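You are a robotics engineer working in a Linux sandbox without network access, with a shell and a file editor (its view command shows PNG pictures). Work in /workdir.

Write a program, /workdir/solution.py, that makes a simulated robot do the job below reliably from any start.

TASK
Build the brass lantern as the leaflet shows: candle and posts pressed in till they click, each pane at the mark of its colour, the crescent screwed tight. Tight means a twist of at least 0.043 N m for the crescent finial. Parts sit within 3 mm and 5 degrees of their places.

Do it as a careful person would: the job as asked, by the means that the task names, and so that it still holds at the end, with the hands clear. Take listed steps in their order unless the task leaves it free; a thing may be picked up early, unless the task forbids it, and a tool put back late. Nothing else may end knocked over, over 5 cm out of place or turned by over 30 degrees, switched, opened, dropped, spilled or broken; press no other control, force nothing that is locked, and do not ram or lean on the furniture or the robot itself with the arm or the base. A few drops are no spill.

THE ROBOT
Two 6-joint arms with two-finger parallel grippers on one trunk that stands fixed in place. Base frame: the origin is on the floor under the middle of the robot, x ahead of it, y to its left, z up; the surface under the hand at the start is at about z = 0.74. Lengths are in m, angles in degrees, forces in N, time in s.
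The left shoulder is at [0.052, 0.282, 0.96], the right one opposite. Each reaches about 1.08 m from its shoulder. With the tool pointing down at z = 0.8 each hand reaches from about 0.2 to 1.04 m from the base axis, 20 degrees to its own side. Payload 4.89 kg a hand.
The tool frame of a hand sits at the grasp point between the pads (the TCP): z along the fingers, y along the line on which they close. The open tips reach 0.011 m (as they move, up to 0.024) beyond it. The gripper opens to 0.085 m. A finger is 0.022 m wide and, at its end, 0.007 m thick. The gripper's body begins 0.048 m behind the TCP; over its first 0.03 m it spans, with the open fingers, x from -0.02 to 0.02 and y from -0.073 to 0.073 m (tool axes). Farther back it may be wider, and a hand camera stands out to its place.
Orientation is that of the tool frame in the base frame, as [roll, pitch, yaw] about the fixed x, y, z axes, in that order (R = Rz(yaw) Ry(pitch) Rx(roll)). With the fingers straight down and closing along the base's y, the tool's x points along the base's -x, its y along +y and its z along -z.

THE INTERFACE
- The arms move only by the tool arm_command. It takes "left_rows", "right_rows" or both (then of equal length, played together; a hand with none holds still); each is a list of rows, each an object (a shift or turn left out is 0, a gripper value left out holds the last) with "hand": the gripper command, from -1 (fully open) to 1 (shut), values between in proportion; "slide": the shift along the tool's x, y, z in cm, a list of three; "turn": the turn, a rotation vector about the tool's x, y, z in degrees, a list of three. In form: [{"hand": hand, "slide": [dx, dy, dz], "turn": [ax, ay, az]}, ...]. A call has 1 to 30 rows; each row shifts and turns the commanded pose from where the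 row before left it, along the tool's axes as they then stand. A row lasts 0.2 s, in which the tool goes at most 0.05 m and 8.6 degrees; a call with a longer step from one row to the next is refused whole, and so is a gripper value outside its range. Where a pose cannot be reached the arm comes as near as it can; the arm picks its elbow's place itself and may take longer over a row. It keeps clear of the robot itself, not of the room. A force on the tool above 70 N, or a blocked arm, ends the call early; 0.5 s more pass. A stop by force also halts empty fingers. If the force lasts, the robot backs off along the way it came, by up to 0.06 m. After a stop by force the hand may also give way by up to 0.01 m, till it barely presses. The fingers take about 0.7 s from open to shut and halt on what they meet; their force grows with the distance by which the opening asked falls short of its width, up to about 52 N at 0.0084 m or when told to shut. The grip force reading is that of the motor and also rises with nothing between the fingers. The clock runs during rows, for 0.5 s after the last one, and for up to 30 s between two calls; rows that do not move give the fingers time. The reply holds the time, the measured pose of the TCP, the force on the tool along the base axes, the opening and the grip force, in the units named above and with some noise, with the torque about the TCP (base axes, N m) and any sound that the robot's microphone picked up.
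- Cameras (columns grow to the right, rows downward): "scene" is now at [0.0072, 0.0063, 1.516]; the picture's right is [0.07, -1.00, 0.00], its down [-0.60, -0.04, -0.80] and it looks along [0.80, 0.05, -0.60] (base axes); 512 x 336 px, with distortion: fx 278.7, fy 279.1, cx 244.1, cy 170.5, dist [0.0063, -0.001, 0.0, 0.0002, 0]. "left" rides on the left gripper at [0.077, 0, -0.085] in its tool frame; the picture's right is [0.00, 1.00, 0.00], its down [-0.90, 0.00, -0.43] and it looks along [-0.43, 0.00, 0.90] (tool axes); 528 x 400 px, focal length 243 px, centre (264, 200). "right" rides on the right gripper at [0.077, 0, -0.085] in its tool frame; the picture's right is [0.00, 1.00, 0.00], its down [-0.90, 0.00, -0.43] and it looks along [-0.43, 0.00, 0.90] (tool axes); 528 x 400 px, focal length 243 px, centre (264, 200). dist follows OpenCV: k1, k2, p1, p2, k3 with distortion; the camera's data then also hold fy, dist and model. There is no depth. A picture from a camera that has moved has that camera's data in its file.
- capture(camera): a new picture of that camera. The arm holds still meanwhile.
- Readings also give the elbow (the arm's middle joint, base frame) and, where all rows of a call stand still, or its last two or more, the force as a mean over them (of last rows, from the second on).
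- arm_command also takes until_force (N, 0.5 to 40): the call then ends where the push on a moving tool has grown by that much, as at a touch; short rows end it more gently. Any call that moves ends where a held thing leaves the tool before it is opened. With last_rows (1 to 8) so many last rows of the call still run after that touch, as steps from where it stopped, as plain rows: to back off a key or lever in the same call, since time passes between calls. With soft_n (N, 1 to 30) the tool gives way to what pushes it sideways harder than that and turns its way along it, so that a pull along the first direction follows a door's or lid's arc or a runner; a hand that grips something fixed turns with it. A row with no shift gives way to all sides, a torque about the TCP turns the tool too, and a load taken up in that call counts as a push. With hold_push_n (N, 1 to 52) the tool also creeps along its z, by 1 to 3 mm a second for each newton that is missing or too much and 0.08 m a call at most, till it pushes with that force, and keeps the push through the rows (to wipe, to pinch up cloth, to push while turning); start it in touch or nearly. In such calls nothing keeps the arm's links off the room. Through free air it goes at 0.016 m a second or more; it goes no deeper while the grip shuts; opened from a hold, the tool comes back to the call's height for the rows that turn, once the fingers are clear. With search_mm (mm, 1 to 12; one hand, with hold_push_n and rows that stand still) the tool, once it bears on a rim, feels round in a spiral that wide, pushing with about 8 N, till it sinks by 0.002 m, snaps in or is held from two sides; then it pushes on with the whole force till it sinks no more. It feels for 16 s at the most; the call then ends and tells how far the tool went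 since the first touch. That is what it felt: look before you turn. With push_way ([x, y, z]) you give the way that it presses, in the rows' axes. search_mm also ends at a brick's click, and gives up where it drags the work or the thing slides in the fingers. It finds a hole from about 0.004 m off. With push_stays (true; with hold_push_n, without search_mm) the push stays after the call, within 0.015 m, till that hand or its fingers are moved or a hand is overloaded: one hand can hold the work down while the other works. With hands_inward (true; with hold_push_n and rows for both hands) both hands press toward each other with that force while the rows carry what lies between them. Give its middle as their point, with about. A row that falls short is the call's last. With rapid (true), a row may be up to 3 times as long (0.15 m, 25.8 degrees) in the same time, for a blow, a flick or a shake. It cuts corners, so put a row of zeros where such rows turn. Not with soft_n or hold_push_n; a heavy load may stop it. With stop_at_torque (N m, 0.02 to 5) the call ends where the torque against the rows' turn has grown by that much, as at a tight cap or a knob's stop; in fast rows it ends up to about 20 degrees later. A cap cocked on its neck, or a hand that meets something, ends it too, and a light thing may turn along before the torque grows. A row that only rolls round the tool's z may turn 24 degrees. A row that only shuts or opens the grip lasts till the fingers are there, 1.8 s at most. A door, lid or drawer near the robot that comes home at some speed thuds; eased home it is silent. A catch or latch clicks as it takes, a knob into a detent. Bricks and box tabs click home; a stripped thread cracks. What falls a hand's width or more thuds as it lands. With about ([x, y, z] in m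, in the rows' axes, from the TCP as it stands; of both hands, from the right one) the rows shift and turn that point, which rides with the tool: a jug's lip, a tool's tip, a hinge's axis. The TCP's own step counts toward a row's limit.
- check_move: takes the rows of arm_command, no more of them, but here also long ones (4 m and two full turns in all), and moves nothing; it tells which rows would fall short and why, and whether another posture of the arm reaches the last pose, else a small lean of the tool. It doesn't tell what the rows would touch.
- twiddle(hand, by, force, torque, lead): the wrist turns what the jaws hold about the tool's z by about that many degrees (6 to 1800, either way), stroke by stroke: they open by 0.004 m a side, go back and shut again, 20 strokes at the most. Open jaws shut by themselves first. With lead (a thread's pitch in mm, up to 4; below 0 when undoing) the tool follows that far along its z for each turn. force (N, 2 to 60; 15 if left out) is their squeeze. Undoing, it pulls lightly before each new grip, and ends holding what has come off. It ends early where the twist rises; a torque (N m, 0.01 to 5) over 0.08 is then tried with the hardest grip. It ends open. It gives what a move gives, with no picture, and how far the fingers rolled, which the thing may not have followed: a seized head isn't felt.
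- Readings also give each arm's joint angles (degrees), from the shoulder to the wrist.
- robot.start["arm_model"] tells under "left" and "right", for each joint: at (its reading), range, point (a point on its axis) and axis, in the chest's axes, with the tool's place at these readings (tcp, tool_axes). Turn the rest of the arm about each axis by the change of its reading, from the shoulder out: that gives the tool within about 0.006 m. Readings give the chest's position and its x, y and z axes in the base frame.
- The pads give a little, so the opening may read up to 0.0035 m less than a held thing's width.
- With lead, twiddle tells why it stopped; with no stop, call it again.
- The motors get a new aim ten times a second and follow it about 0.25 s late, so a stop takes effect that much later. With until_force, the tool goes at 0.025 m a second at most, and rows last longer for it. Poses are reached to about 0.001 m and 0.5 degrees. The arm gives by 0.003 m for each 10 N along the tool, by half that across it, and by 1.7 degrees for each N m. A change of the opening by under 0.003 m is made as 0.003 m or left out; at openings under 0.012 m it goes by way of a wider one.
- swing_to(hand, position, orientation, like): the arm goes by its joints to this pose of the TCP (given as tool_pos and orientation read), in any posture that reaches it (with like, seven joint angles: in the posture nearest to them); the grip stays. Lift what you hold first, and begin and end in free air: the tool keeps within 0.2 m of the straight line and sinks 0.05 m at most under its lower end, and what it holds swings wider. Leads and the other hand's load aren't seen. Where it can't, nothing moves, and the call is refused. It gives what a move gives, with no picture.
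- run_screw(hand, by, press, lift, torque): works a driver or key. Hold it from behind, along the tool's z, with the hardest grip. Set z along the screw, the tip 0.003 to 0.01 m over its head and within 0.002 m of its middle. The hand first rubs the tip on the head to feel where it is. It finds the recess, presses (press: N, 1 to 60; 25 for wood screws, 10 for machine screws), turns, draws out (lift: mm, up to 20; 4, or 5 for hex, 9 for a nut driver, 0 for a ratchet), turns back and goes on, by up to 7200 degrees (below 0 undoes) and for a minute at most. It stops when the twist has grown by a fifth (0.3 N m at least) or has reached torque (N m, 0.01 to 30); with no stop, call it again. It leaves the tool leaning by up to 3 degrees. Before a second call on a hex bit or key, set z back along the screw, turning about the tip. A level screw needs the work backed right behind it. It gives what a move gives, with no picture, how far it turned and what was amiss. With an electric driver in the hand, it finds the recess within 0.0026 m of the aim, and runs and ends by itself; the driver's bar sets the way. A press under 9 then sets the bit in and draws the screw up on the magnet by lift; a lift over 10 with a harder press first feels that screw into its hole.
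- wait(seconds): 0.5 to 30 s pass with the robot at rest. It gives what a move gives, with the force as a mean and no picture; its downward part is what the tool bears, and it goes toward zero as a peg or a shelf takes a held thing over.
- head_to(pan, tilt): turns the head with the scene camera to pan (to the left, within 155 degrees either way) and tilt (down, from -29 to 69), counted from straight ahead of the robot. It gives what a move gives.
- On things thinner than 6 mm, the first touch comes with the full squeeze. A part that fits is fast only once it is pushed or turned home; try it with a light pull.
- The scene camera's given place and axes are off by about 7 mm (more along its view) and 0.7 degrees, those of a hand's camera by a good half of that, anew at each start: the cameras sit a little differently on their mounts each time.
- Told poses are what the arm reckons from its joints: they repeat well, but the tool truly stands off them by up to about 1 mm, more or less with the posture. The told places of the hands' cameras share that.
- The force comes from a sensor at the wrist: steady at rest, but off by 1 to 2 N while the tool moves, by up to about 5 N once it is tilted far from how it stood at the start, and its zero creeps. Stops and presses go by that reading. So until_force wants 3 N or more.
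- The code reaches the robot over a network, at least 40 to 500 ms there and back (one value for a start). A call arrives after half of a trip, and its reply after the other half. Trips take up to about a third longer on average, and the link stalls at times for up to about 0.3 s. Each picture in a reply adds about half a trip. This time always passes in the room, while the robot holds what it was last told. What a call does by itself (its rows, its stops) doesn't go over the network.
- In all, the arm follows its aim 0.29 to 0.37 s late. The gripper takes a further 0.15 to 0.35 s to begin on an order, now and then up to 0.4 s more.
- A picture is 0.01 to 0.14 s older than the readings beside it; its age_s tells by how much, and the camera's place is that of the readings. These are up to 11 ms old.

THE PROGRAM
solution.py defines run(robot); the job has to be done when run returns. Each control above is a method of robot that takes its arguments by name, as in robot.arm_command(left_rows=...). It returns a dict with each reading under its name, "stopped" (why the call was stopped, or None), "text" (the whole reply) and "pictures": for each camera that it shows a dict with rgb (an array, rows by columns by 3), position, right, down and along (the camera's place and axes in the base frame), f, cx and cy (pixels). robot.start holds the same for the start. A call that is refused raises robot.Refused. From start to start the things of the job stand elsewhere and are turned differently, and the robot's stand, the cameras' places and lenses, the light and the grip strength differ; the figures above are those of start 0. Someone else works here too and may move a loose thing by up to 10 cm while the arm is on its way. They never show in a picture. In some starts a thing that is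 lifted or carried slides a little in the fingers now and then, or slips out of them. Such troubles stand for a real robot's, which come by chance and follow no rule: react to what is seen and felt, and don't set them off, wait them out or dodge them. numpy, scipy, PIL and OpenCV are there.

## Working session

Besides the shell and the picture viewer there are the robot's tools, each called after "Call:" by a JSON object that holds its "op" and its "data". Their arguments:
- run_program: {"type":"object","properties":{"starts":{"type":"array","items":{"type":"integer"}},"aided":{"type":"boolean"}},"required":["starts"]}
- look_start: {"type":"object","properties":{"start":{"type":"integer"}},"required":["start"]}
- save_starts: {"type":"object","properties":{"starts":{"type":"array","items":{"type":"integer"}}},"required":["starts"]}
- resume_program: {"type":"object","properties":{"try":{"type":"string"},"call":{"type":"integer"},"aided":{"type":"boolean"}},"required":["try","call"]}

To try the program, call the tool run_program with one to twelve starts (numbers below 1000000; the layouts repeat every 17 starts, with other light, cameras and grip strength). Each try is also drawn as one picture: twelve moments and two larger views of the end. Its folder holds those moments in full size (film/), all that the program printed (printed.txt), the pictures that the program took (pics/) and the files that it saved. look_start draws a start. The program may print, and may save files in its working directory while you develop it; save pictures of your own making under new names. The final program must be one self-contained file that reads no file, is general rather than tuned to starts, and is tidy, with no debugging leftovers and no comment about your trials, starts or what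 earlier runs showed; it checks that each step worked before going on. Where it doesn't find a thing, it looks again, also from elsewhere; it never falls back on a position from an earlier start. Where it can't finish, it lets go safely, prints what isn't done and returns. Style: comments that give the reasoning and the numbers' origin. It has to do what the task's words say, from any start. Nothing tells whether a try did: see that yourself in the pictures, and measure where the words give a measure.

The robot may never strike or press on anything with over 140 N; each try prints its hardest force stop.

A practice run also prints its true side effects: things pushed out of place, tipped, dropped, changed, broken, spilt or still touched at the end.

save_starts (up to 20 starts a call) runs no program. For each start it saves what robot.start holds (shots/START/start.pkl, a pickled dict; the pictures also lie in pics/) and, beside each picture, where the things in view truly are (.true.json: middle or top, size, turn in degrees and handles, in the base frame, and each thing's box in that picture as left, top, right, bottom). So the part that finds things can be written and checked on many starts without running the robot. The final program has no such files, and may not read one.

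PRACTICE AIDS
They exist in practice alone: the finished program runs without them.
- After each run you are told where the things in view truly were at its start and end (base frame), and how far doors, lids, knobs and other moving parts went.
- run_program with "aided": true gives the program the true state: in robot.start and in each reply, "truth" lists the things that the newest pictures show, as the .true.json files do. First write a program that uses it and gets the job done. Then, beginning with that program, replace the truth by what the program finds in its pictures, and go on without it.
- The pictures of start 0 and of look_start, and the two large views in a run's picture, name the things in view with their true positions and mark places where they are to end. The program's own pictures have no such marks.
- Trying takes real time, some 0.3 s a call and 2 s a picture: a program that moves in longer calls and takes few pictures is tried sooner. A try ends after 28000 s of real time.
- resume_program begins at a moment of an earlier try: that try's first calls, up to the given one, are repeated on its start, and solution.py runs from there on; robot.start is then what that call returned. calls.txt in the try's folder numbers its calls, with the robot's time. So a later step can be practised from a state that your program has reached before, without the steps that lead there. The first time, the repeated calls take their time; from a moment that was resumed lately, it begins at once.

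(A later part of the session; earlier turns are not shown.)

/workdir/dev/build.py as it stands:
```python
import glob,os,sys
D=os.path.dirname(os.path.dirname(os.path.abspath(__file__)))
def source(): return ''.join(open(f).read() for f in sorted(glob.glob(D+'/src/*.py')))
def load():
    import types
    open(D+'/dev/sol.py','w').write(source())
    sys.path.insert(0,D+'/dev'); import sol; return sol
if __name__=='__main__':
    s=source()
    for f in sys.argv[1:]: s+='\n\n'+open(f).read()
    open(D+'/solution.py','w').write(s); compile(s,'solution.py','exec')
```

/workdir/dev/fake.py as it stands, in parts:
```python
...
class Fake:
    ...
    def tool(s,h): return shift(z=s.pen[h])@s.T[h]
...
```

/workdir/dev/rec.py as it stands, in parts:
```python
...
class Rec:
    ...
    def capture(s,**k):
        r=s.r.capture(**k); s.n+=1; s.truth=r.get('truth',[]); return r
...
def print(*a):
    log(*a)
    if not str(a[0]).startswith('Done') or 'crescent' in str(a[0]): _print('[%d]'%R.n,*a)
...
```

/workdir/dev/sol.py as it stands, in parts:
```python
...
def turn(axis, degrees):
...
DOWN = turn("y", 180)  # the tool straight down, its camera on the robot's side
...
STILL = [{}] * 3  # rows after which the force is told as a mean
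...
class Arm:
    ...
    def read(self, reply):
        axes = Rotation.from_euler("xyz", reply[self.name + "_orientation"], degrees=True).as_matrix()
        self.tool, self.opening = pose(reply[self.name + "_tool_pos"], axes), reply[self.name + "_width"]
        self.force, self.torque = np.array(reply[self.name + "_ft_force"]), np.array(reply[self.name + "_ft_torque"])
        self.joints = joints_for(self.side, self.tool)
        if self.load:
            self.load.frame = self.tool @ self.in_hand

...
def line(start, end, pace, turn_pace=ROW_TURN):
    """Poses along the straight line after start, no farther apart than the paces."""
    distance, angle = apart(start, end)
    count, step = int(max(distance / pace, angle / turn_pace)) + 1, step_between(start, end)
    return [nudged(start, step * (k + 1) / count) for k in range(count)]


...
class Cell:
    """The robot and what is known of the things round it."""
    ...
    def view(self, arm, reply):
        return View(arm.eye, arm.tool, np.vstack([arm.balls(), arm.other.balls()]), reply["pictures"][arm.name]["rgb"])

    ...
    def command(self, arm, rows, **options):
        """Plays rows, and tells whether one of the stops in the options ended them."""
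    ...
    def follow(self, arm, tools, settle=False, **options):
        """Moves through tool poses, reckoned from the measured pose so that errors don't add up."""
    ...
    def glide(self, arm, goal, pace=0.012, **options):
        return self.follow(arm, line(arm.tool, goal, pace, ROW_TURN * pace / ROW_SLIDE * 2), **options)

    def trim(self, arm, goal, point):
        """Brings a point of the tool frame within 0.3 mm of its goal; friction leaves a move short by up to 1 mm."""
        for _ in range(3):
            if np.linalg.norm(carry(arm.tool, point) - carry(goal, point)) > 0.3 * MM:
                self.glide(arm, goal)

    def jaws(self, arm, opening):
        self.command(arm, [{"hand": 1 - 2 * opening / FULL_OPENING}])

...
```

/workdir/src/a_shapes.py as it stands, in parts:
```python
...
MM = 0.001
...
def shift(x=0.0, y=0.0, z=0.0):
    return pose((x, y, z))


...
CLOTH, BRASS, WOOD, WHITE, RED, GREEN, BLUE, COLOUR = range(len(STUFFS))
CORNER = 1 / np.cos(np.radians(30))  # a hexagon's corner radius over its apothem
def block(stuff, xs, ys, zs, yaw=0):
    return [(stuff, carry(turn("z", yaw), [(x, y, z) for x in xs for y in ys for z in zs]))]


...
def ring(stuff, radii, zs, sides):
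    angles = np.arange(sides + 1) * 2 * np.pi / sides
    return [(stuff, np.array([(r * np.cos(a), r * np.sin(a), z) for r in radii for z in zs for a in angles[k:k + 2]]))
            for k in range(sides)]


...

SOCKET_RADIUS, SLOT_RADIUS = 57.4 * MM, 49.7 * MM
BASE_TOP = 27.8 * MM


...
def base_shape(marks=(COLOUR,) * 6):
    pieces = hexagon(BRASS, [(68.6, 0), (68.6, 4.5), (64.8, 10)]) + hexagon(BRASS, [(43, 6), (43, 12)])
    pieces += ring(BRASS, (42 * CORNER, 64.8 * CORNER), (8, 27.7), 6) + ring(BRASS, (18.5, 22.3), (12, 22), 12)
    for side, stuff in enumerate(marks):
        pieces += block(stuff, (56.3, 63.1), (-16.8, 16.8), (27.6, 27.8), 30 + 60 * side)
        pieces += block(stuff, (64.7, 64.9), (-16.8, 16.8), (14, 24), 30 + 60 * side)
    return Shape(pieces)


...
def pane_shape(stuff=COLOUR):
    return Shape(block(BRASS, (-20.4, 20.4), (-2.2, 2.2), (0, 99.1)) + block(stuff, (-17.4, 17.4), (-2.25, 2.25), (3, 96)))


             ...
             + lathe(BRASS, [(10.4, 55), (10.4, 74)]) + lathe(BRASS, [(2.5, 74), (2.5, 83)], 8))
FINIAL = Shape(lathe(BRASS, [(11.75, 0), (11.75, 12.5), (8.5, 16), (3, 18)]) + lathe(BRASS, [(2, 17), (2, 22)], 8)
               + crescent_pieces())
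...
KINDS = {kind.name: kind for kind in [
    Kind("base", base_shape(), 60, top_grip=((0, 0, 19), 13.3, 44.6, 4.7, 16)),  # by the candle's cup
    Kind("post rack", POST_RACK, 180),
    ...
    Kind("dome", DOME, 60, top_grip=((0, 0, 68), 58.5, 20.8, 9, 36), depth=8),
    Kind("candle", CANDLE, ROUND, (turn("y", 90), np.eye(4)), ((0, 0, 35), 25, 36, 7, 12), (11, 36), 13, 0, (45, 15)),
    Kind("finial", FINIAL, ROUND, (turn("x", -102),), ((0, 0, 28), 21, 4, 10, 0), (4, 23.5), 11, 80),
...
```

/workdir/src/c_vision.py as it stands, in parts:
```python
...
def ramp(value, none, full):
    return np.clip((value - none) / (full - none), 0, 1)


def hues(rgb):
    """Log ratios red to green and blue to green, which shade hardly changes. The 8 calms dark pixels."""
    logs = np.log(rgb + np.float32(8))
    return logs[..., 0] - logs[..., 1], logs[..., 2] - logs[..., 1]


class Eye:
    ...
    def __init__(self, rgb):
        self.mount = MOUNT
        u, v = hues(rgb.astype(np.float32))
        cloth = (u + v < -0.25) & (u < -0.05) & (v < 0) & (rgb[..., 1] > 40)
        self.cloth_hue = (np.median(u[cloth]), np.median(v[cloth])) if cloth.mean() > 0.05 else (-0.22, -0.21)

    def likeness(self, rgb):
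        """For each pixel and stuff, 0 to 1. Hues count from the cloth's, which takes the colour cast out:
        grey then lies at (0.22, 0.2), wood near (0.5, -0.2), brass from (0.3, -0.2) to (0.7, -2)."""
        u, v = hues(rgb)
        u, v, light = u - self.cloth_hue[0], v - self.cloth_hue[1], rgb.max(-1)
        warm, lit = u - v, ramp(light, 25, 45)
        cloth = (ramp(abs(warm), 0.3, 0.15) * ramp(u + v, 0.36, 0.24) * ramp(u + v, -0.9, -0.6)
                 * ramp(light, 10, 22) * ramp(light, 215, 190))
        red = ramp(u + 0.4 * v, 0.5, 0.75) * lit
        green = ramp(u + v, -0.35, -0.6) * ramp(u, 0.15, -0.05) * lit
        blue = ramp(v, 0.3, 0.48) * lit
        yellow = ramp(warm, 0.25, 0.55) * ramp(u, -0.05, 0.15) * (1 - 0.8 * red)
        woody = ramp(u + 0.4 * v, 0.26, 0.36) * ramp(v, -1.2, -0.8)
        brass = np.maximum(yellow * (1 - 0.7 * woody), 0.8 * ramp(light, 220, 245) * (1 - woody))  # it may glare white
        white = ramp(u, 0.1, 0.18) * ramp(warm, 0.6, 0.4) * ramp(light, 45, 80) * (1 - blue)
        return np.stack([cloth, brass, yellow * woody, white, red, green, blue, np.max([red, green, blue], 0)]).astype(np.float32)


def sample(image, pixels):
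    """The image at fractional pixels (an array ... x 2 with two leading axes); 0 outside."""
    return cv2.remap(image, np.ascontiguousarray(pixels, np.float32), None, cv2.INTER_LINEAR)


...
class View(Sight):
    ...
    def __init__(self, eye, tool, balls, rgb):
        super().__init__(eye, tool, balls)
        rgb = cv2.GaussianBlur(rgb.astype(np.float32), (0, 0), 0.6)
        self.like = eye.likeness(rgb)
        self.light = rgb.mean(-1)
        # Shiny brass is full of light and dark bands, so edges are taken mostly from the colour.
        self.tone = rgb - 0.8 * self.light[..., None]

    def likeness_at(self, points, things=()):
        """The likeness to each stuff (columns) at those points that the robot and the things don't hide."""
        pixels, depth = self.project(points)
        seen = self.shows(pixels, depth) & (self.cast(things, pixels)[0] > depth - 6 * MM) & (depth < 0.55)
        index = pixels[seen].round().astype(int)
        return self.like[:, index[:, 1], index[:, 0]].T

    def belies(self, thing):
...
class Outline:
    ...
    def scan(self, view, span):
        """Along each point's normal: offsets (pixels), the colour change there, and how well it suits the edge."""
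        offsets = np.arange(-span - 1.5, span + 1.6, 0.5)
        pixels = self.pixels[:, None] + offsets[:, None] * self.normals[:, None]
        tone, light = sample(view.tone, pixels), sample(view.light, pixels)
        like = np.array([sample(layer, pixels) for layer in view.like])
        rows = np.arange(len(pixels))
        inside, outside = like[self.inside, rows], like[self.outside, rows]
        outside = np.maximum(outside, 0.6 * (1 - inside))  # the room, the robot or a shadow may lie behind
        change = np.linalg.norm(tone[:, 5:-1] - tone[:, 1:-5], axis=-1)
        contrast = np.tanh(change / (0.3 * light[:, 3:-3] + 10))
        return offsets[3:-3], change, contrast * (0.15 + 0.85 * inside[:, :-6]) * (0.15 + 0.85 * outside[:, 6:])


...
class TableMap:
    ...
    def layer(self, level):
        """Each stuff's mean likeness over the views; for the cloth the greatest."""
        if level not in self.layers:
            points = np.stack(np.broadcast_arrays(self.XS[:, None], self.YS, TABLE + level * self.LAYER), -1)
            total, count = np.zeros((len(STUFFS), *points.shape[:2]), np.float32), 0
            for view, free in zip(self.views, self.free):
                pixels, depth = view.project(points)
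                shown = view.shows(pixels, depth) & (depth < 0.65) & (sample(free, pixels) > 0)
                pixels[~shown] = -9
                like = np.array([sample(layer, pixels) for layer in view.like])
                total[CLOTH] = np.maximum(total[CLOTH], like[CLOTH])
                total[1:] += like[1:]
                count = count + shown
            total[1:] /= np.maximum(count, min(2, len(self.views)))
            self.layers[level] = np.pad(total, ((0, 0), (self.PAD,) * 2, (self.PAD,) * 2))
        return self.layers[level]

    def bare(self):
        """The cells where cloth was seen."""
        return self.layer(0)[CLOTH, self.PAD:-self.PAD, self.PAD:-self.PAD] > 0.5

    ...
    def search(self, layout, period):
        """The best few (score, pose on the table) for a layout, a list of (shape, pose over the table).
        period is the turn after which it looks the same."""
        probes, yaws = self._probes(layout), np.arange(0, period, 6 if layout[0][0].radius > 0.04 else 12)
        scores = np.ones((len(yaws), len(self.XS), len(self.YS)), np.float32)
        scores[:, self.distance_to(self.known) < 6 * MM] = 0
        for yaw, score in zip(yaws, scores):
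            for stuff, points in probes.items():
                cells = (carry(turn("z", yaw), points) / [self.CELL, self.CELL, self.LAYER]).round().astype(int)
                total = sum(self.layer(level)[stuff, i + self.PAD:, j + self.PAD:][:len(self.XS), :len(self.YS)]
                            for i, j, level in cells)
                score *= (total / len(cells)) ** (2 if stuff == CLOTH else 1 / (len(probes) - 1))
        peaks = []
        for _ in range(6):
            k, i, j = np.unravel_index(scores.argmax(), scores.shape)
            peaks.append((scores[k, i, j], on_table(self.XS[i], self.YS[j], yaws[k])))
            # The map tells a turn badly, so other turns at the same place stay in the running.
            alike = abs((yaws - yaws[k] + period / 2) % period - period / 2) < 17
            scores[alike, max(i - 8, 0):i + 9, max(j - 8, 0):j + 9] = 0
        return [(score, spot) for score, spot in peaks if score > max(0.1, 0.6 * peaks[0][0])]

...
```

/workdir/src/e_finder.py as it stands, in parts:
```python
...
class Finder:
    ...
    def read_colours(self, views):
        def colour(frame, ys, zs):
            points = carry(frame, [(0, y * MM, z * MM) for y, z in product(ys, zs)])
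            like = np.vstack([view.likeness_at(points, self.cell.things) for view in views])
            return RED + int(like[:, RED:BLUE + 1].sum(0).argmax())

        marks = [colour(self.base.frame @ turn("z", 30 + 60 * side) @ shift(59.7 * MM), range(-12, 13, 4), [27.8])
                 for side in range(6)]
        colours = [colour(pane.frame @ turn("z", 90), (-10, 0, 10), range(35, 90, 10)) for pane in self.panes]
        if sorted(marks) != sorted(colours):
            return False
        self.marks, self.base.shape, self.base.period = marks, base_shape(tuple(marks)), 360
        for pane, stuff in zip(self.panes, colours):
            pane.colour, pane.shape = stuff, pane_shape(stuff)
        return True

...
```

```bash
cd /workdir; cp -r src /workdir/dev/src_v1; python - <<'EOF'
import re
p='src/c_vision.py'; s=open(p).read()
def rep(a,b,cnt=1):
    global s
    assert s.count(a)==cnt,(a,s.count(a)); s=s.replace(a,b)
rep('''    logs = np.log(rgb + np.float32(8))
''','''    logs = np.log(np.float32(rgb) + 8)
''')
rep('''        u, v = hues(rgb.astype(np.float32))
''','''        u, v = hues(rgb)
''')
rep('''        u, v, light = u - self.cloth_hue[0], v - self.cloth_hue[1], rgb.max(-1)
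''','''        u, v, light = u - self.cloth_hue[0], v - self.cloth_hue[1], np.float32(rgb.max(-1))
''')
rep("ramp(warm, 0.6, 0.4) * ramp(light, 45, 80)","ramp(warm, 0.8, 0.55) * ramp(light, 45, 80)")
rep('''        rgb = cv2.GaussianBlur(rgb.astype(np.float32), (0, 0), 0.6)
        self.like = eye.likeness(rgb)
        self.light = rgb.mean(-1)
        # Shiny brass is full of light and dark bands, so edges are taken mostly from the colour.
        self.tone = rgb - 0.8 * self.light[..., None]
''','''        self.rgb = cv2.GaussianBlur(np.uint8(rgb), (0, 0), 0.6)
''')
rep('''        return self.like[:, index[:, 1], index[:, 0]].T
''','''        return self.eye.likeness(self.rgb[index[:, 1], index[:, 0]]).T
''')
rep('''        tone, light = sample(view.tone, pixels), sample(view.light, pixels)
        like = np.array([sample(layer, pixels) for layer in view.like])
        rows = np.arange(len(pixels))
''','''        rgb, rows = sample(view.rgb, pixels), np.arange(len(pixels))
        like, light = view.eye.likeness(rgb), rgb.mean(-1)
        tone = rgb - 0.8 * light[..., None]  # shiny brass is full of light and dark bands, so mostly the colour counts
''')
rep('''        """Each stuff's mean likeness over the views; for the cloth the greatest."""
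''','''        """Each stuff's mean likeness over the views, 0 to 255; for the cloth the greatest."""
''')
rep('''                pixels[~shown] = -9
                like = np.array([sample(layer, pixels) for layer in view.like])
                total[CLOTH] = np.maximum(total[CLOTH], like[CLOTH])
                total[1:] += like[1:]
''','''                like = view.eye.likeness(sample(view.rgb, pixels)[shown])
                total[CLOTH, shown] = np.maximum(total[CLOTH, shown], like[CLOTH])
                total[1:, shown] += like[1:]
''')
rep("np.pad(total, ((0, 0),","np.pad(np.uint8(255 * total), ((0, 0),")
rep("self.PAD:-self.PAD] > 0.5","self.PAD:-self.PAD] > 127")
rep('''                total = sum(self.layer(level)[stuff, i + self.PAD:, j + self.PAD:][:len(self.XS), :len(self.YS)]
                            for i, j, level in cells)
                score *= (total / len(cells)) ** (2 if stuff == CLOTH else 1 / (len(probes) - 1))
''','''                total = np.zeros(score.shape, np.uint16)
                for i, j, level in cells:
                    total += self.layer(level)[stuff, i + self.PAD:, j + self.PAD:][:len(self.XS), :len(self.YS)]
                score *= (np.float32(total) / 255 / len(cells)) ** (2 if stuff == CLOTH else 1 / (len(probes) - 1))
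''')
open(p,'w').write(s)
p='src/a_shapes.py'; s=open(p).read()
rep("57.4 * MM, 49.7 * MM\nBASE_TOP = 27.8 * MM\n","58 * MM, 50.2 * MM\n")
rep("[(68.6, 0), (68.6, 4.5), (64.8, 10)]","[(68.9, 0), (68.9, 4.5), (65.7, 10)]")
rep("(42 * CORNER, 64.8 * CORNER), (8, 27.7), 6) + ring(BRASS, (18.5, 22.3)","(42.5 * CORNER, 65.7 * CORNER), (8, 27.9), 6) + ring(BRASS, (18.7, 22.5)")
rep("(56.3, 63.1), (-16.8, 16.8), (27.6, 27.8)","(56.9, 63.8), (-17, 17), (27.8, 28)")
rep("(64.7, 64.9), (-16.8, 16.8)","(65.6, 65.8), (-17, 17)")
rep("(0, 99.1)) + block(stuff, (-17.4, 17.4), (-2.25, 2.25), (3, 96))","(0, 99.5)) + block(stuff, (-17.4, 17.4), (-2.25, 2.25), (3, 96.4))")
rep("[(2, 17), (2, 22)]","[(2.8, 17), (2.8, 22)]")
rep("(0, 0, 19), 13.3, 44.6, 4.7, 16)","(0, 0, 19), 13.3, 44.8, 4.8, 16)")
rep("(11, 36), 13, 0, (45, 15))","(11, 36), 13, 100, (45, 15))")
open(p,'w').write(s)
p='src/e_finder.py'; s=open(p).read()
rep("shift(59.7 * MM), range(-12, 13, 4), [27.8])","shift(60.3 * MM), range(-12, 13, 4), [28])")
open(p,'w').write(s)
EOF
grep -n BASE_TOP src/*.py; cat dev/t5.py; cat dev/off.py; cat dev/t10.py; ls runs/018_start9 runs/018_start9/pics | head -40; cat runs/018_start12/log.txt | cut -c1-260 | head -120
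```

```text
from vw import *
import sys
for run in sys.argv[1:]:
    P=load(run); P=[p for p in P if p['n']<=26]; eyes={}; V=[view_of(p,eyes) for p in P]
    class C:
        arms=[]; things=[]
        def group(s,t): return Cell.group(s,t)
    c=C(); F=Finder(c); t0=time.time()
    for names in (("base",), ("post rack", "pane rack", "crown", "dome"), ("candle", "finial")):
        M=TableMap(V,F.known())
        for t in F.doubted():
            if t.name in names: F.search(t,V,M,SURE); print(t.name,t.doubted,t.middle*1e3,round(F.settle(t,V,(1,1,0,0,0,1)),2))
        fit([Guess(c.group(t), (4, 4, 0, 0, 0, 3)) for t in F.known() if not t.on], V, F.known(), 6, mount_spread=(3, 0.4))
    print(time.time()-t0)
import build,pickle,glob,time,sys; build.load()
from sol import *
from truthw import *
from sv import mont
np.set_printoptions(precision=2,suppress=True,linewidth=170)
SIDE={'right':1,'left':-1}
def survey_views(f):
    d=pickle.load(open(f,'rb')); eyes={v['h']:Eye(v['rgb']) for v in d['views'][:2]}; V=[]
    for v in d['views']:
        s=SIDE[v['h']]; T=pose(v['p'],v['R']); O=pose(*v['other'])
        V.append(View(eyes[v["h"]],T,np.vstack([arm_balls(s,joints_for(s,T),v['w'])[1],arm_balls(-s,joints_for(-s,O),.085)[1]]),v["rgb"])); V[-1].rgb=v['rgb']
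    return V,eyes,d['truth']
def overlay(view,things,which=None,scale=3,crop=None,mask=False):
    im=cv2.resize(view.rgb,None,fx=scale,fy=scale,interpolation=cv2.INTER_CUBIC); P=[]
    if mask:
        m=cv2.resize(np.isfinite(view.robot_depth).astype(np.uint8),None,fx=scale,fy=scale,interpolation=cv2.INTER_NEAREST); im[m>cv2.erode(m,np.ones((3,3)))]=(255,0,255)
    for t in which or things:
        o=Outline(view,view.camera,t,things)
        if not len(o.points): continue
        off,w=pick_edges(o.scan(view,3),np.zeros(len(o.points)),1); P.append(o.pixels)
        for p,a,b in zip(o.pixels,off,w):
            q=((p+.5)*scale-.5).round().astype(int); im[q[1]:q[1]+2,q[0]:q[0]+2]=(255,255,255) if b>.5 and abs(a)<1 else (0,255,255) if b>.5 else (255,0,255)
    if crop and P:
        P=np.vstack(P); c=(P.min(0)+P.max(0))/2; lo=(np.clip(c-crop,0,np.array([528,400])-2*crop)*scale).astype(int); im=im[lo[1]:lo[1]+2*crop*scale,lo[0]:lo[0]+2*crop*scale]
    return im[::-1,::-1]
def classes(view):
    col=np.array([(0,70,70),(255,220,0),(255,128,200),(255,255,255),(255,0,0),(0,255,0),(60,60,255)],np.float32)
    return np.clip(np.einsum('khw,kc->hwc',view.like[:7],col),0,255).astype(np.uint8)[::-1,::-1]
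LAY={'base':([(base_shape(),np.eye(4))],60),'post rack':([(POST_RACK,np.eye(4))]+[(POST,h) for h in POST_HOLES],180),'pane rack':([(PANE_RACK,np.eye(4))]+[(pane_shape(),h) for h in PANE_GROOVES],180),
 'crown':([(CROWN,np.eye(4))],60),'dome':([(DOME,np.eye(4))],60),'candle':([(CANDLE,resting(CANDLE,turn('y',90)))],360),'finial':([(FINIAL,resting(FINIAL,turn('x',-105)))],360)}
def pkl_view(f,eyes):
    d=pickle.load(open(f,'rb')); h=list(d['pictures'])[0]; rgb=d['pictures'][h]['rgb']; B=[]; T={}
    for k,s in SIDE.items():
        T[k]=pose(d[k+'_tool_pos'],Rotation.from_euler('xyz',d[k+'_orientation'],degrees=True).as_matrix()); B.append(arm_balls(s,joints_for(s,T[k]),d[k+'_width'])[1])
    if h not in eyes: eyes[h]=Eye(rgb)
    v=View(eyes[h],T[h],np.vstack(B),rgb); v.rgb=rgb; v.tools=T; return v
def resid(views,thing,things,key,minn=6):
    R={}
    for v in views:
        o=Outline(v,v.camera,thing,things)
        if not len(o.points): continue
        off,w=pick_edges(o.scan(v,4),np.zeros(len(o.points)),1.5); d=v.project(carry(thing.frame,o.points))[1]
        for p,a,b,c,i,ou in zip(o.points*1e3,off,w,d,o.inside,o.outside):
            R.setdefault(key(p,i,ou),[]).append((a*c/243*1e3,b))
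    for k in sorted(R):
        a=np.array(R[k]); g=a[a[:,1]>.5,0]
        if len(g)>=minn: print('   ',k,'n',len(a),'good',len(g),'out mm %.2f  mad %.2f'%(np.median(g),np.median(abs(g-np.median(g)))))
import pickle,numpy as np,sys,re
for run in sys.argv[1:]:
    P=pickle.load(open(f'../runs/{run}/views.pkl','rb')); H={}
    for p in P:
        b=[x for x in p['truth'] if 'base' in x['name']]
        if not b: continue
        for x in p['truth']:
            d=(np.array(x['centre'])-b[0]['centre'])*1e3; r=np.hypot(*d[:2])
            if 'pane' in x['name'] and r<60 and d[2]<50:
                k=round(((np.degrees(np.arctan2(d[1],d[0]))-b[0]['yaw'])%360-30)/60)%6
                h=H.setdefault(k,[])
                if not h or h[-1][2]!=x['tilt']: h.append((p['n'],round(float(r),1),x['tilt']))
    print(run)
    for k in sorted(H,key=lambda k:H[k][0][0]): print('  ',k,H[k])
runs/018_start9:
calls.pkl
calls.txt
film
film.png
log.txt
pics
printed.txt
solution.py
state_base.pkl
views.pkl

runs/018_start9/pics:
000_left.json
000_left.png
000_right.json
000_right.png
000_scene.json
000_scene.png
003_left.json
003_left.png
006_left.json
006_left.png
008_left.json
008_left.png
010_left.json
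010_left.png
013_left.json
013_left.png
015_left.json
015_left.png
019_right.json
019_right.png
022_right.json
022_right.png
024_right.json
024_right.png
026_right.json
026_right.png
029_right.json
[26 43s] search base [884.5 -22.2 753.9] [(1539, 0.75), (1546, 0.43), (1523, 0.49)]
[26 43s] search post rack [925.3 305.4 751.8] [(1766, 0.66)]
[26 43s] search pane rack [ 855.  -246.8  753. ] [(2318, 0.72), (2371, 0.11)]
[26 43s] search crown [1013.6  113.   747. ] [(762, 0.92), (760, 0.92), (753, 0.9)]
[26 43s] search dome [1027.  -194.8  781.5] [(324, 0.56), (335, 0.85), (330, 0.85), (112, 0.31), (114, 0.27), (330, 0.85)]
[26 43s] search candle [755.5 118.8 758. ] [(285, 0.89), (285, 0.89), (285, 0.9), (96, 0.03), (179, 0.07), (240, 0.04), (102, 0.0), (111, 0.0), (272, 0.01)]
[26 43s] search finial [752.9 -12.2 749. ] [(285, 0.5), (279, 0.18), (282, 0.24), (291, 0.57), (275, 0.18), (272, 0.11)]
[26 43s] survey [('base', 2373, 0.76), ('post rack', 2030, 0.67), ('pane rack', 2625, 0.72), ('crown', 995, 0.92), ('dome', 343, 0.86), ('candle', 377, 0.83), ('finial', 375, 0.55)] [array([-3.1, -2.8,  5. ,  0.2,  0.2,  0.3]), array([ 2.8,  2.2,  4. , -0.3,  
[34 73s] pick base right tilt 8 w 43.2 [] F [  0.    0.4 -10.4]
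[61 134s] calib [[('base', 1812, 0.79)], [('base', 1822, 0.8)]] [array([-2.8, -1.4,  5.2,  0.5,  0.2,  0.5]), array([ 2.6,  2.5,  4.8, -0.2,  0.1,  0.2])] base [ 659.4 -132.1  754.1] (array([ 0.6,  1.1, -0.1]), 0)
[61 134s] Done: base.
[61 134s] cpu 37
[69 153s] pick candle left tilt 0 w 35.6 [] F [ 0.5 -0.4 -1.7]
[74 164s]  measure True rough [ 0.7 -0.2  1.   0.3  0.2  0.4] base [0. 0. 0.] [[(145, 0.54)], [(145, 0.54)], [(145, 0.54)], [(135, 0.43)], [(147, 0.54)], [(132, 0.13)], [(131, 0.13)], [(145, 0.54)], [(145, 0.54)], [(145, 0.54)]]
[78 174s]  close candle True [(50.0, [0.0, -0.6, -1.7]), (50.0, [-0.5, -1.1, -1.6]), (35.6, [-0.5, -1.1, -1.4])]
[84 186s]  measure True rough [ 0.1  1.3 -1.8 -0.   0.3 -1. ] base [ 0.  -0.1  0.1] [[(109, 0.45), (452, 0.81)], [(110, 0.44), (452, 0.81)], [(107, 0.46), (452, 0.81)], [(109, 0.43), (452, 0.81)], [(109, 0.46), (452, 0.81)], [(105, 0.32), (454, 0.81)], [(111, 
[88 194s]  measure True fine [-0.1  0.1 -0.  -0.   0.  -0. ] base [ 0.2 -0.1 -0. ] [[(111, 0.41), (503, 0.81)]]
[106 233s]  press True start [0.2 0.1] (0.3 0.5 2.0|0 -0 0) (0.5 0.5 -0.2|1 -0 1) (0.6 0.4 -1.3|2 -1 1) (0.7 0.5 -1.7|0 -1 5) (1.0 0.7 -1.6|-1 -1 10) (1.0 0.8 -1.6|0 -1 12) (1.4 0.6 -1.7|-1 -2 16) (1.5 0.6 -1.8|-1 -0 20) (1.5 0.6 -1.8|-3 -2 24) (1.5 0.6 -1.9|-
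[110 238s]  check candle 1.7 [[('candle', 86, 0.59), ('base', 557, 0.77)]] [0. 0. 0. 0. 0. 0.] truth (array([ 1. ,  1.1, -0.2]), 0)
[110 238s] Done: candle.
[110 238s] cpu 40
[118 257s] pick post left tilt 0 w 12.7 [] F [ 0.2  0.7 -1.4]
[124 273s]  measure True rough [-0.4 -0.1 -0.4  0.   0.5  0.4] base [ 1.  -0.9 -0.1] [[(90, 0.74), (636, 0.72)]]
[128 280s]  measure True fine [ 0.1  0.1 -0.2  0.1  0.   0. ] base [0.5 1.  0. ] [[(69, 0.62), (761, 0.73)]]
[143 314s]  press True start [0.5 0.1] (-0.1 0.6 0.2|0 0 5) (-0.0 0.5 0.2|-0 1 6) (-0.1 0.5 0.1|-0 1 10) (-0.0 0.4 0.1|-1 1 14) (0.2 0.3 -0.0|-1 1 17) (0.1 0.2 -0.0|-1 2 20) (0.2 0.2 -0.1|-0 1 22) (-0.2 -0.8 -1.0|-1 0 24) (-0.3 -1.1 -1.0|3 -2 11)
[147 318s]  check post 0.7 [[('post', 76, 0.61), ('base', 708, 0.73)]] [0. 0. 0. 0. 0. 0.] truth (array([-0.5, -0.5, -0.1]), 0)
[154 336s] pick post left tilt 0 w 12.7 [] F [ 0.4  0.2 -2.2]
[158 347s]  measure True rough [ 0.3  0.  -0.1  0.  -0.   1. ] base [0.2 0.5 0.2] [[(100, 0.84), (832, 0.68)]]
[162 353s]  measure True fine [-0.2  0.   0.3  0.1  0.1  0. ] base [-0.  -0.1  0. ] [[(77, 0.67), (890, 0.72)]]
[178 388s]  press True start [-0.1 -0.6] (0.1 -0.3 0.8|2 -0 4) (0.2 -0.5 0.8|1 0 6) (0.4 -0.8 0.7|-0 1 10) (0.6 -0.8 0.7|1 0 13) (0.7 -0.9 0.6|-0 0 17) (0.8 -0.8 0.6|0 1 18) (1.0 -0.9 0.5|-1 1 22) (1.1 -1.1 0.4|-0 0 25) (1.3 -1.0 -1.8|-1 2 24) (1.2 -1.0 -1.8|1
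[182 393s]  check post 0.8 [[('post', 89, 0.78), ('base', 829, 0.69)]] [0. 0. 0. 0. 0. 0.] truth (array([-0.3, -0.8, -0.2]), 0)
[189 412s] pick post left tilt 0 w 12.7 [] F [ 0.3  0.2 -1.7]
[193 426s]  measure True rough [-0.7  0.2  0.5 -0.6  0.  -0.6] base [-0.6 -0.6 -0.1] [[(112, 0.73), (796, 0.68)]]
[197 433s]  measure True fine [-0.2 -0.1 -0.   0.1  0.  -0. ] base [-0.   0.4 -0.2] [[(48, 0.92), (813, 0.68)]]
[209 460s]  press True start [ 0.3 -0.1] (0.1 -0.5 0.9|-1 1 5) (0.1 -0.3 0.9|-2 0 6) (0.1 -0.4 0.8|-1 1 10) (0.3 -0.6 0.8|-2 1 14) (-0.6 -0.4 -0.2|-3 2 16) (-0.5 -0.1 -0.2|0 0 8)
[213 464s]  check post 1.6 [[('post', 60, 0.85), ('base', 822, 0.65)]] [0. 0. 0. 0. 0. 0.] truth (array([-1.1, -0.7, -0.1]), 0)
[220 483s] pick post left tilt 0 w 12.7 [] F [-0.4  0.2 -1.9]
[223 487s]  measure True rough [ 0.7 -0.2  1.  -0.2 -0.4 -1.9] base [0.5 0.6 0.1] [[(111, 0.83), (1159, 0.76)]]
[227 495s]  measure True fine [-0.4  0.   0.   0.1  0.2 -0. ] base [-0.   0.1  0.2] [[(61, 0.7), (1122, 0.72)]]
[241 527s]  press True start [ 0.3 -0.3] (0.3 -0.7 1.3|0 1 4) (0.2 -0.6 1.3|1 1 5) (0.4 -0.8 1.2|0 2 9) (0.6 -0.8 1.1|0 1 13) (0.8 -0.6 1.1|-0 2 17) (0.8 -0.6 1.0|-0 1 18) (0.4 -0.5 0.1|-1 1 20) (0.5 -0.5 0.1|2 -1 11)
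[245 532s]  check post 0.9 [[('post', 75, 0.75), ('base', 1019, 0.7)]] [0. 0. 0. 0. 0. 0.] truth (array([ 0.5,  0.2, -0.3]), 0)
[252 550s] pick post left tilt 12 w 12.7 [] F [-0.2 -0.2 -1.7]
[255 555s]  measure True rough [-0.4 -0.4  1.2 -0.5  0.1  0.8] base [-0.9 -0.6 -0.4] [[(68, 0.73), (717, 0.68)]]
[259 562s]  measure True fine [-0.2  0.4 -0.3  0.2  0.2  0.2] base [1.1 0.4 0.2] [[(70, 0.8), (878, 0.7)]]
[273 593s]  press True start [-0.1 -0. ] (0.2 -0.7 1.4|0 -0 4) (0.3 -0.7 1.4|-0 -0 6) (0.4 -0.8 1.3|-0 0 10) (0.7 -1.1 1.2|-1 0 13) (0.8 -1.0 1.2|-0 -0 17) (2.0 -1.9 0.9|0 -0 20) (0.5 -0.7 -1.2|-2 4 20) (0.4 -0.6 -1.3|-1 -0 9)
[277 598s]  check post 0.9 [[('post', 83, 0.78), ('base', 891, 0.7)]] [0. 0. 0. 0. 0. 0.] truth (array([-0.6, -0.1, -0.2]), 0)
[284 617s] pick post left tilt 12 w 12.7 [] F [-0.1  0.  -0.6]
[288 625s]  measure True rough [ 0.1  0.2  0.6 -0.4  0.3 -0.1] base [ 0.1  0.1 -0. ] [[(116, 0.81), (1142, 0.76)]]
[292 632s]  measure True fine [-0.2 -0.1 -0.1  0.   0.2  0.1] base [ 0.1 -0.5  0. ] [[(52, 0.89), (1134, 0.71)]]
[308 667s]  press True start [-0.8  0.4] (0.3 0.2 1.0|-0 -1 5) (0.3 0.1 1.0|-1 -1 9) (0.4 0.1 1.0|-2 -0 10) (0.9 -0.2 0.9|-1 -0 14) (0.7 -0.3 0.9|-1 -0 17) (1.0 -0.8 0.6|-1 -0 21) (1.4 -1.1 0.4|-0 -1 22) (2.2 -1.8 -0.1|0 -1 24) (1.0 -0.2 -3.2|-3 2 23) (0.8 -0.
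[312 671s]  check post 0.4 [[('post', 69, 0.97), ('base', 1069, 0.74)]] [0. 0. 0. 0. 0. 0.] truth (array([-0.3,  0.1, -0.3]), 0)
[312 671s] Done: posts.
[312 671s] cpu 54
[320 690s] pick pane right tilt 0 w 4.3 [] F [-0.2 -1.   0.4]
[326 706s]  measure True rough [ 0.1 -0.6 -0.3 -0.3 -0.8  0.1] base [-1.4 -1.1  0.1] [[(149, 0.62), (1131, 0.73)], [(146, 0.63), (1131, 0.73)], [(148, 0.6), (1132, 0.73)], [(119, 0.5), (1095, 0.74)], [(166, 0.31), (1151, 0.73)], [(118, 0.49), (1088, 0.74)], [(
[330 716s]  measure True fine [-0.1 -0.2 -0.   0.   0.1  0.4] base [ 0.5 -0.2  0.1] [[(41, 0.77), (935, 0.67)]]
[337 733s]  press True start [-0.1 -0.3] (0.0 -0.2 0.0|-0 0 3)
[341 737s]  check pane 1.5 [[('pane', 31, 0.69), ('base', 890, 0.67)]] [-0.2  0.2 -0.9 -1.  -0.3 -0.9] truth (array([-0.8,  0.1,  1.2]), 2)
[348 753s] pick pane right tilt 0 w 4.3 [] F [-0.4 -0.6  0.4]
[352 764s]  measure True rough [-1.5  0.4 -0.3  0.1  0.7  0.6] base [ 0.3  0.4 -0.2] [[(124, 0.66), (943, 0.63)]]
[356 770s]  measure True fine [ 0.3 -0.1 -0.2 -0.1 -0.  -0.1] base [-0.3 -0.2  0.2] [[(65, 0.47), (851, 0.57)]]
[364 790s]  press True start [-0.  -0.5] (-0.1 0.3 -0.7|-1 0 3) (0.0 0.5 -0.7|-1 1 3)
[368 794s]  check pane 1.2 [[('pane', 41, 0.61), ('base', 790, 0.57)]] [ 0.1 -0.2 -0.8  0.5  0.6  0.3] truth (array([0.1, 0.7, 0.9]), 0)
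[375 812s] pick pane right tilt 0 w 4.3 [] F [ 0.  -0.6  0. ]
[379 820s]  measure True rough [-0.3 -0.2 -1.1 -0.   0.2  0. ] base [0.  0.5 0.2] [[(128, 0.75), (1045, 0.64)]]
[383 827s]  measure True fine [ 0.5  0.2 -0.4  0.1 -0.1  0.2] base [-0.4 -1.1 -0.3] [[(40, 0.74), (882, 0.57)]]
[392 848s]  press True start [ 0.1 -0.1] (0.0 0.9 -1.4|-0 2 2) (0.0 0.7 -1.4|-0 1 3) (-0.1 0.7 -1.4|0 1 4)
[396 852s]  check pane 0.7 [[('pane', 32, 0.84), ('base', 836, 0.59)]] [-0.2 -0.5 -0.5 -1.1  0.3  0. ] truth (array([-0.5,  0.4,  0.7]), 0)
[403 870s] pick pane right tilt 0 w 4.3 [] F [-0.3  0.4  0.6]
[407 876s]  measure True rough [-0.8 -0.   0.9  0.   0.8 -1. ] base [ 0.2 -0.  -0.2] [[(128, 0.72), (1183, 0.61)]]
[411 883s]  measure True fine [-0.   0.6  0.1  0.2  0.   0. ] base [-0.3  0.2  0.1] [[(34, 0.86), (954, 0.59)]]
[419 902s]  press True start [-0.8 -0.5] (0.2 -0.5 1.1|0 0 2) (0.2 -0.5 1.1|0 0 3)
[423 906s]  check pane 4.9 [[('pane', 33, 0.66), ('base', 968, 0.59)]] [ 0.6 -0.1 -2.8 -1.5  3.6 -0.3] truth (array([-0.9, -2.6,  3.2]), 3)
[430 922s] pick pane right tilt 0 w 4.3 [] F [-0.5  0.   0.1]
[434 930s]  measure True rough [-0.6  0.1  0.4 -0.3  0.5 -0.6] base [ 0.5 -0.2 -0.1] [[(144, 0.67), (1213, 0.58)]]
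[438 937s]  measure True fine [ 0.2 -0.1 -0.3 -0.1 -0.2 -0.1] base [-0.1  0.   0.3] [[(79, 0.54), (1080, 0.55)]]
[446 957s]  press True start [-0.2  0.3] (0.4 -0.3 0.2|0 0 2) (0.4 -0.3 0.2|0 -0 3)
[450 960s]  check pane 1.1 [[('pane', 50, 0.58), ('base', 1035, 0.58)]] [ 0.7  0.2  0.1 -0.9 -0.2  0.4] truth (array([ 0.4, -0. ,  0.2]), 0)
[457 978s] pick pane right tilt 0 w 4.3 [] F [-0.1 -0.5  0.3]
[461 988s]  measure True rough [-0.5  0.2 -0.4 -0.1  0.1 -0.9] base [-0.3  0.  -0.3] [[(133, 0.6), (1205, 0.62)], [(133, 0.61), (1204, 0.63)], [(133, 0.61), (1203, 0.63)], [(130, 0.61), (1204, 0.63)], [(132, 0.58), (1203, 0.63)], [(120, 0.47), (1202, 0.62)], [
[465 1000s]  measure True fine [ 0.4  0.   0.1 -0.  -0.1 -0. ] base [ 0.3 -0.3  0.4] [[(58, 0.44), (992, 0.59)]]
[473 1019s]  press True start [0.4 0.2] (-0.9 0.0 -0.4|-0 0 3) (-0.9 0.0 -0.4|-0 0 4)
[477 1023s]  check pane 0.2 [[('pane', 54, 0.45), ('base', 975, 0.61)]] [ 0.4 -0.  -0.2 -0.2 -0.4  0.1] truth (array([0.2, 0.3, 0.5]), 0)
[477 1023s] Done: panes.
[477 1023s] cpu 78
[485 1044s] pick crown left tilt 24 w 25.9 [] F [-0.7  0.  -1.6]
[490 1054s]  measure True rough [-0.7  0.5 -1.   0.2 -0.3 -0.3] base [-0.1 -0.   0.1] [[(288, 0.74), (378, 0.52)]]
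[494 1060s]  measure True fine [-0.   0.1  0.2 -0.  -0.  -0.1] base [ 1.1  1.8 -0. ] [[(281, 0.73), (351, 0.49)]]
[501 1077s]  press True start [0.2 0.7] (-0.7 -0.5 -0.7|-0 0 2)
[505 1081s]  check crown 0.7 [[('crown', 309, 0.77), ('base', 291, 0.51)]] [-0.2  0.4 -0.5 -0.1  0.1  0.2] truth (array([-0. , -0.2,  0.3]), 0)
[505 1081s] Done: crown.
[505 1081s] cpu 81
[514 1107s] pick dome right tilt 24 w 20.8 [] F [ 1.3 -0.4 -1.2]
[519 1120s]  measure True rough [ 0.4  0.6 -0.5 -0.6 -0.6  0.2] base [ 0.  -0.7  0. ] [[(139, 0.53), (672, 0.61)], [(141, 0.54), (672, 0.6)], [(143, 0.53), (672, 0.61)], [(144, 0.19), (709, 0.57)], [(142, 0.53), (673, 0.61)], [(161, 0.14), (751, 0.53)], [(153,
[523 1130s]  measure True fine [-0.1 -0.1 -0.2  0.   0.1  0.1] base [-0.2  0.1  0. ] [[(107, 0.56), (686, 0.61)]]
[531 1148s]  press True start [-0.5 -0.2] (0.9 -0.3 -0.3|-1 -0 3) (0.7 -0.4 -0.2|0 0 2)
[535 1152s]  check dome 0.5 [[('dome', 78, 0.49), ('base', 654, 0.67)]] [ 0.1 -0.  -0.5  0.2  0.1  0.1] truth (array([-0. ,  0.3,  1. ]), 0)
[535 1152s] Done: dome.
[535 1152s] cpu 90
[539 1166s] Trying again: the finial isn't where it was.
[555 1204s] pick finial right tilt 0 w 22.7 [] F [ 0.4 -0.1  0.2]
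[560 1215s]  measure True rough [-0.3  0.4  1.2 -4.4  0.3 -1.2] base [0. 0. 0.] [[(78, 0.59)], [(82, 0.47)], [(76, 0.59)], [(83, 0.29)], [(74, 0.59)], [(94, 0.21)], [(82, 0.32)], [(87, 0.31)], [(76, 0.59)], [(76, 0.59)]]
[564 1225s]  close finial True [(24.0, [2.3, 0.4, 0.1]), (24.0, [1.4, -0.6, -0.2]), (4.1, [2.5, 0.1, 0.3])]
[571 1246s]  measure True rough [ 1.3  0.3  0.8  0.1 -0.9 -0.2] base [-0.4  1.3 -0. ] [[(41, 0.88), (411, 0.79)]]
[575 1254s]  measure True fine [-0.2 -0.   0.  -0.   0.1 -0. ] base [ 0.2 -0.3 -0.1] [[(18, 0.92), (416, 0.74)]]
[580 1267s]  press True start [-0.  -0.2] (-0.1 0.3 0.1|1 -0 3)
[637 1423s] STOP stopped in row 10 (left hand): the torque grew by the amount asked; the commanded pose is now the measured one
[639 1428s]  tight True 0.26 0.9727
[643 1432s]  check finial 0.9 [[('finial', 69, 0.72), ('base', 411, 0.76)]] [  0.2   0.4  -0.7   0.8  -0.7 176. ] truth (array([-0.5,  0.2,  0.4]), 0)
[643 1432s] Done: crescent.
[643 1432s] cpu 96
```

```bash
cd /workdir; cat > dev/x1.py <<'EOF'
def run(robot):
    robot.start['pictures']={h:{'rgb':np.zeros((400,528,3),np.uint8)} for h in('left','right')}
    c=Cell(robot); a=c.arms[1]
    def truth():
        r=robot.capture(camera='left'); x=min([x for x in r['truth'] if 'pane' in x['name']],key=lambda x:np.hypot(x['centre'][0]-.752,x['centre'][1]+.008)); return '%d/%d'%(x['tilt'],round((x['centre'][0]-.702)*1e3))
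    c.glide(a,shift(z=.008)@a.tool)
    T=shift(.7518,-.008,a.tool[2,3])@turn('z',-91.2)@DOWN; c.glide(a,T); c.trim(a,T,[0,0,0])
    c.glide(a,shift(z=-.026)@T,.0012,until_force=4); c.command(a,STILL); print(a.tool[:3,3],a.force); T=a.tool
    H=lambda w:{'hand':1-2*w/.085}
    for mode in ('A','B','C'):
        out=[]
        for k in range(12):
            c.follow(a,[shift(z=.004)@a.tool]); c.glide(a,shift(np.random.randn()*.0004,np.random.randn()*.0004,-.005)@T,.0012,until_force=4); c.command(a,STILL)
            c.follow(a,[shift(z=-.001)@a.tool],settle=True); f=a.force[2]
            w=[];t=[]
            if mode=='A':
                c.command(a,[H(.009)]+[{}]*9); w.append(a.opening); t.append(truth())
                c.jaws(a,.0184); t.append(truth())
            if mode=='B':
                c.jaws(a,.0184); t.append(truth())
                c.command(a,[H(.009)]+[{}]*9); w.append(a.opening); t.append(truth()); c.jaws(a,.0184); t.append(truth())
            if mode=='C':
                c.command(a,[H(w_) for w_ in np.arange(.001,.0185,.001)]); w.append(a.opening); t.append(truth())
            out.append('f%.1f w%s %s'%(f,w,'>'.join(t))); c.glide(a,T); c.jaws(a,0)
        print(mode,' | '.join(out))
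EOF
python dev/build.py dev/x1.py
```

```text
(no output)
```

Call:
{"op": "resume_program", "data": {"try": "018_start5", "call": 421, "aided": true}}

```text
start 5: the program ran to its end; ended at 1325 s after 367 calls; force stops 0; side effects: ln pane1 is still touched; picture: runs/021_start5/film.png
truly, at the start (base frame, m): lantern base middle [0.885, -0.07, 0.754], turned -90.0 degrees; red pane middle [0.777, -0.312, 0.798], turned -93.0 degrees; green pane middle [0.834, -0.445, 0.798], turned -93.0 degrees; blue pane middle [0.774, -0.376, 0.798], turned -93.0 degrees; red pane middle [0.838, -0.38, 0.798], turned -93.0 degrees; green pane middle [0.771, -0.441, 0.798], turned -93.0 degrees; blue pane middle [0.841, -0.315, 0.798], turned -93.0 degrees; lantern crown middle [1.017, 0.232, 0.747], turned -12.0 degrees; lantern dome middle [0.946, -0.403, 0.781], turned 149.0 degrees; battery candle middle [0.873, 0.065, 0.758], turned 50.0 degrees; lantern post middle [0.82, 0.323, 0.806], turned -107.0 degrees; lantern post middle [0.804, 0.27, 0.806], turned -107.0 degrees; lantern post middle [0.788, 0.217, 0.806], turned -107.0 degrees; lantern post middle [0.874, 0.306, 0.806], turned -107.0 degrees; lantern post middle [0.858, 0.253, 0.806], turned -107.0 degrees; lantern post middle [0.841, 0.201, 0.806], turned -107.0 degrees
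truly, at the end (base frame, m): lantern base middle [0.702, -0.007, 0.754], turned -91.0 degrees; red pane middle [0.677, 0.037, 0.802], turned -152.0 degrees; green pane middle [0.752, -0.008, 0.802], turned -91.0 degrees; blue pane middle [0.728, 0.036, 0.802], turned -32.0 degrees; green pane middle [0.652, -0.006, 0.802], turned -91.0 degrees; blue pane middle [0.841, -0.315, 0.798], turned -93.0 degrees; lantern crown middle [1.017, 0.232, 0.747], turned -12.0 degrees; lantern dome middle [0.946, -0.403, 0.781], turned 149.0 degrees; battery candle middle [0.702, -0.007, 0.784], turned 115.0 degrees; lantern post middle [0.651, -0.035, 0.811], turned -121.0 degrees; lantern post middle [0.751, -0.037, 0.811], turned -90.0 degrees; lantern post middle [0.701, -0.065, 0.811], turned -91.0 degrees; lantern post middle [0.703, 0.051, 0.811], turned -121.0 degrees; lantern post middle [0.652, 0.023, 0.811], turned -120.0 degrees; lantern post middle [0.753, 0.021, 0.811], turned -122.0 degrees; crescent finial middle [0.833, -0.219, 0.748], turned 160.0 degrees
[ 0.7519 -0.0079  0.8545] [-0.1  0.8  0.1]
A f3.0 w[0.0101] 2/52>2/52 | f2.9 w[0.0101] 0/50>0/50 | f2.7 w[0.0101] 0/50>0/50 | f2.8 w[0.0101] 1/51>0/50 | f2.9 w[0.0101] 0/50>0/50 | f2.9 w[0.0101] 0/50>0/50 | f2.3 w[0.0101] 0/50>0/50 | f3.3 w[0.0101] 0/50>0/50 | f2.7 w[0.0101] 2/49>2/49 | f2.7 w[0.0101] 0/50>0/50 | f3.2 w[0.0101] 0/50>0/50 | f2.8 w[0.0101] 2/52>2/52
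B f3.2 w[0.0101] 0/50>0/50>0/50 | f2.8 w[0.0101] 2/52>0/50>0/50 | f2.6 w[0.0101] 0/50>0/50>0/50 | f2.8 w[0.0101] 0/50>0/50>0/50 | f2.4 w[0.0101] 3/52>0/50>0/50 | f2.9 w[0.0101] 0/50>0/50>0/50 | f2.6 w[0.0101] 0/50>0/50>0/50 | f2.3 w[0.0101] 0/50>0/50>0/50 | f2.5 w[0.0101] 0/50>0/50>0/50 | f3.0 w[0.0101] 1/49>0/50>0/50 | f3.2 w[0.0101] 3/52>0/50>0/50 | f2.3 w[0.0101] 3/48>2/52>2/52
C f2.6 w[0.0179] 0/50 | f2.6 w[0.0179] 0/50 | f2.6 w[0.0179] 0/50 | f2.6 w[0.0175] 0/50 | f3.0 w[0.0179] 3/52 | f3.2 w[0.0179] 0/50 | f3.0 w[0.0179] 2/52 | f2.7 w[0.0175] 0/50 | f2.5 w[0.0179] 0/50 | f2.7 w[0.0179] 0/50 | f2.6 w[0.0179] 0/50 | f2.4 w[0.0179] 0/50
```

```bash
cd /workdir; python - <<'EOF'
s=open('dev/x1.py').read()
a=s.index("    for mode in"); 
s=s[:a]+'''    for mode in ('D','E'):
        out=[]
        for k in range(20):
            c.follow(a,[shift(z=.004)@a.tool]); c.glide(a,shift(np.random.randn()*.0004,np.random.randn()*.0004,-.005)@T,.0012,until_force=4); c.command(a,STILL)
            c.follow(a,[shift(z=-.001)@a.tool],settle=True); f=a.force[2]
            w=[];t=[]
            c.jaws(a,.009 if mode=='D' else .0184); w.append(a.opening); t.append(truth())
            m=a.tool; d=(a.opening-.0044)/2-.0002
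            ends=[m,m@shift(y=d),m@shift(y=d),m@shift(y=d),m@shift(y=-d),m@shift(y=-d),m@shift(y=-d),m]
            c.follow(a,[p for u,v in zip(ends,ends[1:]) for p in line(u,v,.001)])
            if mode=='D': c.jaws(a,.0184)
            t.append(truth())
            out.append('%s'%('>'.join(t))); c.glide(a,T); c.jaws(a,0)
        print(mode,w,' | '.join(out))
'''
open('dev/x1.py','w').write(s)
EOF
python dev/build.py dev/x1.py
```

```text
(no output)
```

Call:
{"op": "resume_program", "data": {"try": "018_start5", "call": 421, "aided": true}}

```text
start 5: the program ran to its end; ended at 1500 s after 447 calls; force stops 0; side effects: ln pane1 is still touched; picture: runs/022_start5/film.png
truly, at the start (base frame, m): lantern base middle [0.885, -0.07, 0.754], turned -90.0 degrees; red pane middle [0.777, -0.312, 0.798], turned -93.0 degrees; green pane middle [0.834, -0.445, 0.798], turned -93.0 degrees; blue pane middle [0.774, -0.376, 0.798], turned -93.0 degrees; red pane middle [0.838, -0.38, 0.798], turned -93.0 degrees; green pane middle [0.771, -0.441, 0.798], turned -93.0 degrees; blue pane middle [0.841, -0.315, 0.798], turned -93.0 degrees; lantern crown middle [1.017, 0.232, 0.747], turned -12.0 degrees; lantern dome middle [0.946, -0.403, 0.781], turned 149.0 degrees; battery candle middle [0.873, 0.065, 0.758], turned 50.0 degrees; lantern post middle [0.82, 0.323, 0.806], turned -107.0 degrees; lantern post middle [0.804, 0.27, 0.806], turned -107.0 degrees; lantern post middle [0.788, 0.217, 0.806], turned -107.0 degrees; lantern post middle [0.874, 0.306, 0.806], turned -107.0 degrees; lantern post middle [0.858, 0.253, 0.806], turned -107.0 degrees; lantern post middle [0.841, 0.201, 0.806], turned -107.0 degrees
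truly, at the end (base frame, m): lantern base middle [0.702, -0.007, 0.754], turned -91.0 degrees; red pane middle [0.677, 0.037, 0.802], turned -152.0 degrees; green pane middle [0.752, -0.009, 0.802], turned -91.0 degrees; blue pane middle [0.728, 0.036, 0.802], turned -31.0 degrees; green pane middle [0.652, -0.006, 0.802], turned -91.0 degrees; blue pane middle [0.841, -0.315, 0.798], turned -93.0 degrees; lantern crown middle [1.017, 0.232, 0.747], turned -12.0 degrees; lantern dome middle [0.946, -0.403, 0.781], turned 149.0 degrees; battery candle middle [0.702, -0.007, 0.784], turned 115.0 degrees; lantern post middle [0.651, -0.035, 0.811], turned -121.0 degrees; lantern post middle [0.751, -0.037, 0.811], turned -90.0 degrees; lantern post middle [0.701, -0.065, 0.811], turned -91.0 degrees; lantern post middle [0.703, 0.051, 0.811], turned -121.0 degrees; lantern post middle [0.652, 0.023, 0.811], turned -120.0 degrees; lantern post middle [0.753, 0.021, 0.811], turned -122.0 degrees; crescent finial middle [0.833, -0.219, 0.748], turned 160.0 degrees
[ 0.7519 -0.0079  0.8545] [-0.1  0.8  0.1]
D [0.0101] 2/51>0/50 | 0/50>2/49 | 2/49>0/50 | 1/50>0/50 | 0/50>0/50 | 0/50>0/50 | 0/50>0/50 | 0/50>2/52 | 0/50>0/50 | 1/51>2/49 | 0/51>0/50 | 0/50>0/50 | 0/50>0/50 | 0/50>0/50 | 0/50>0/50 | 0/50>0/50 | 0/50>0/50 | 0/50>0/50 | 0/50>0/50 | 0/50>0/50
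E [0.0179] 3/52>0/50 | 0/50>0/50 | 1/51>0/50 | 2/49>2/48 | 3/52>2/49 | 0/50>0/50 | 0/50>0/50 | 2/52>0/50 | 3/52>2/52 | 1/51>0/50 | 0/50>0/50 | 0/50>0/50 | 3/52>0/50 | 0/50>0/50 | 0/50>0/50 | 0/50>0/50 | 3/48>0/50 | 3/52>0/50 | 0/50>0/50 | 0/50>0/50
```

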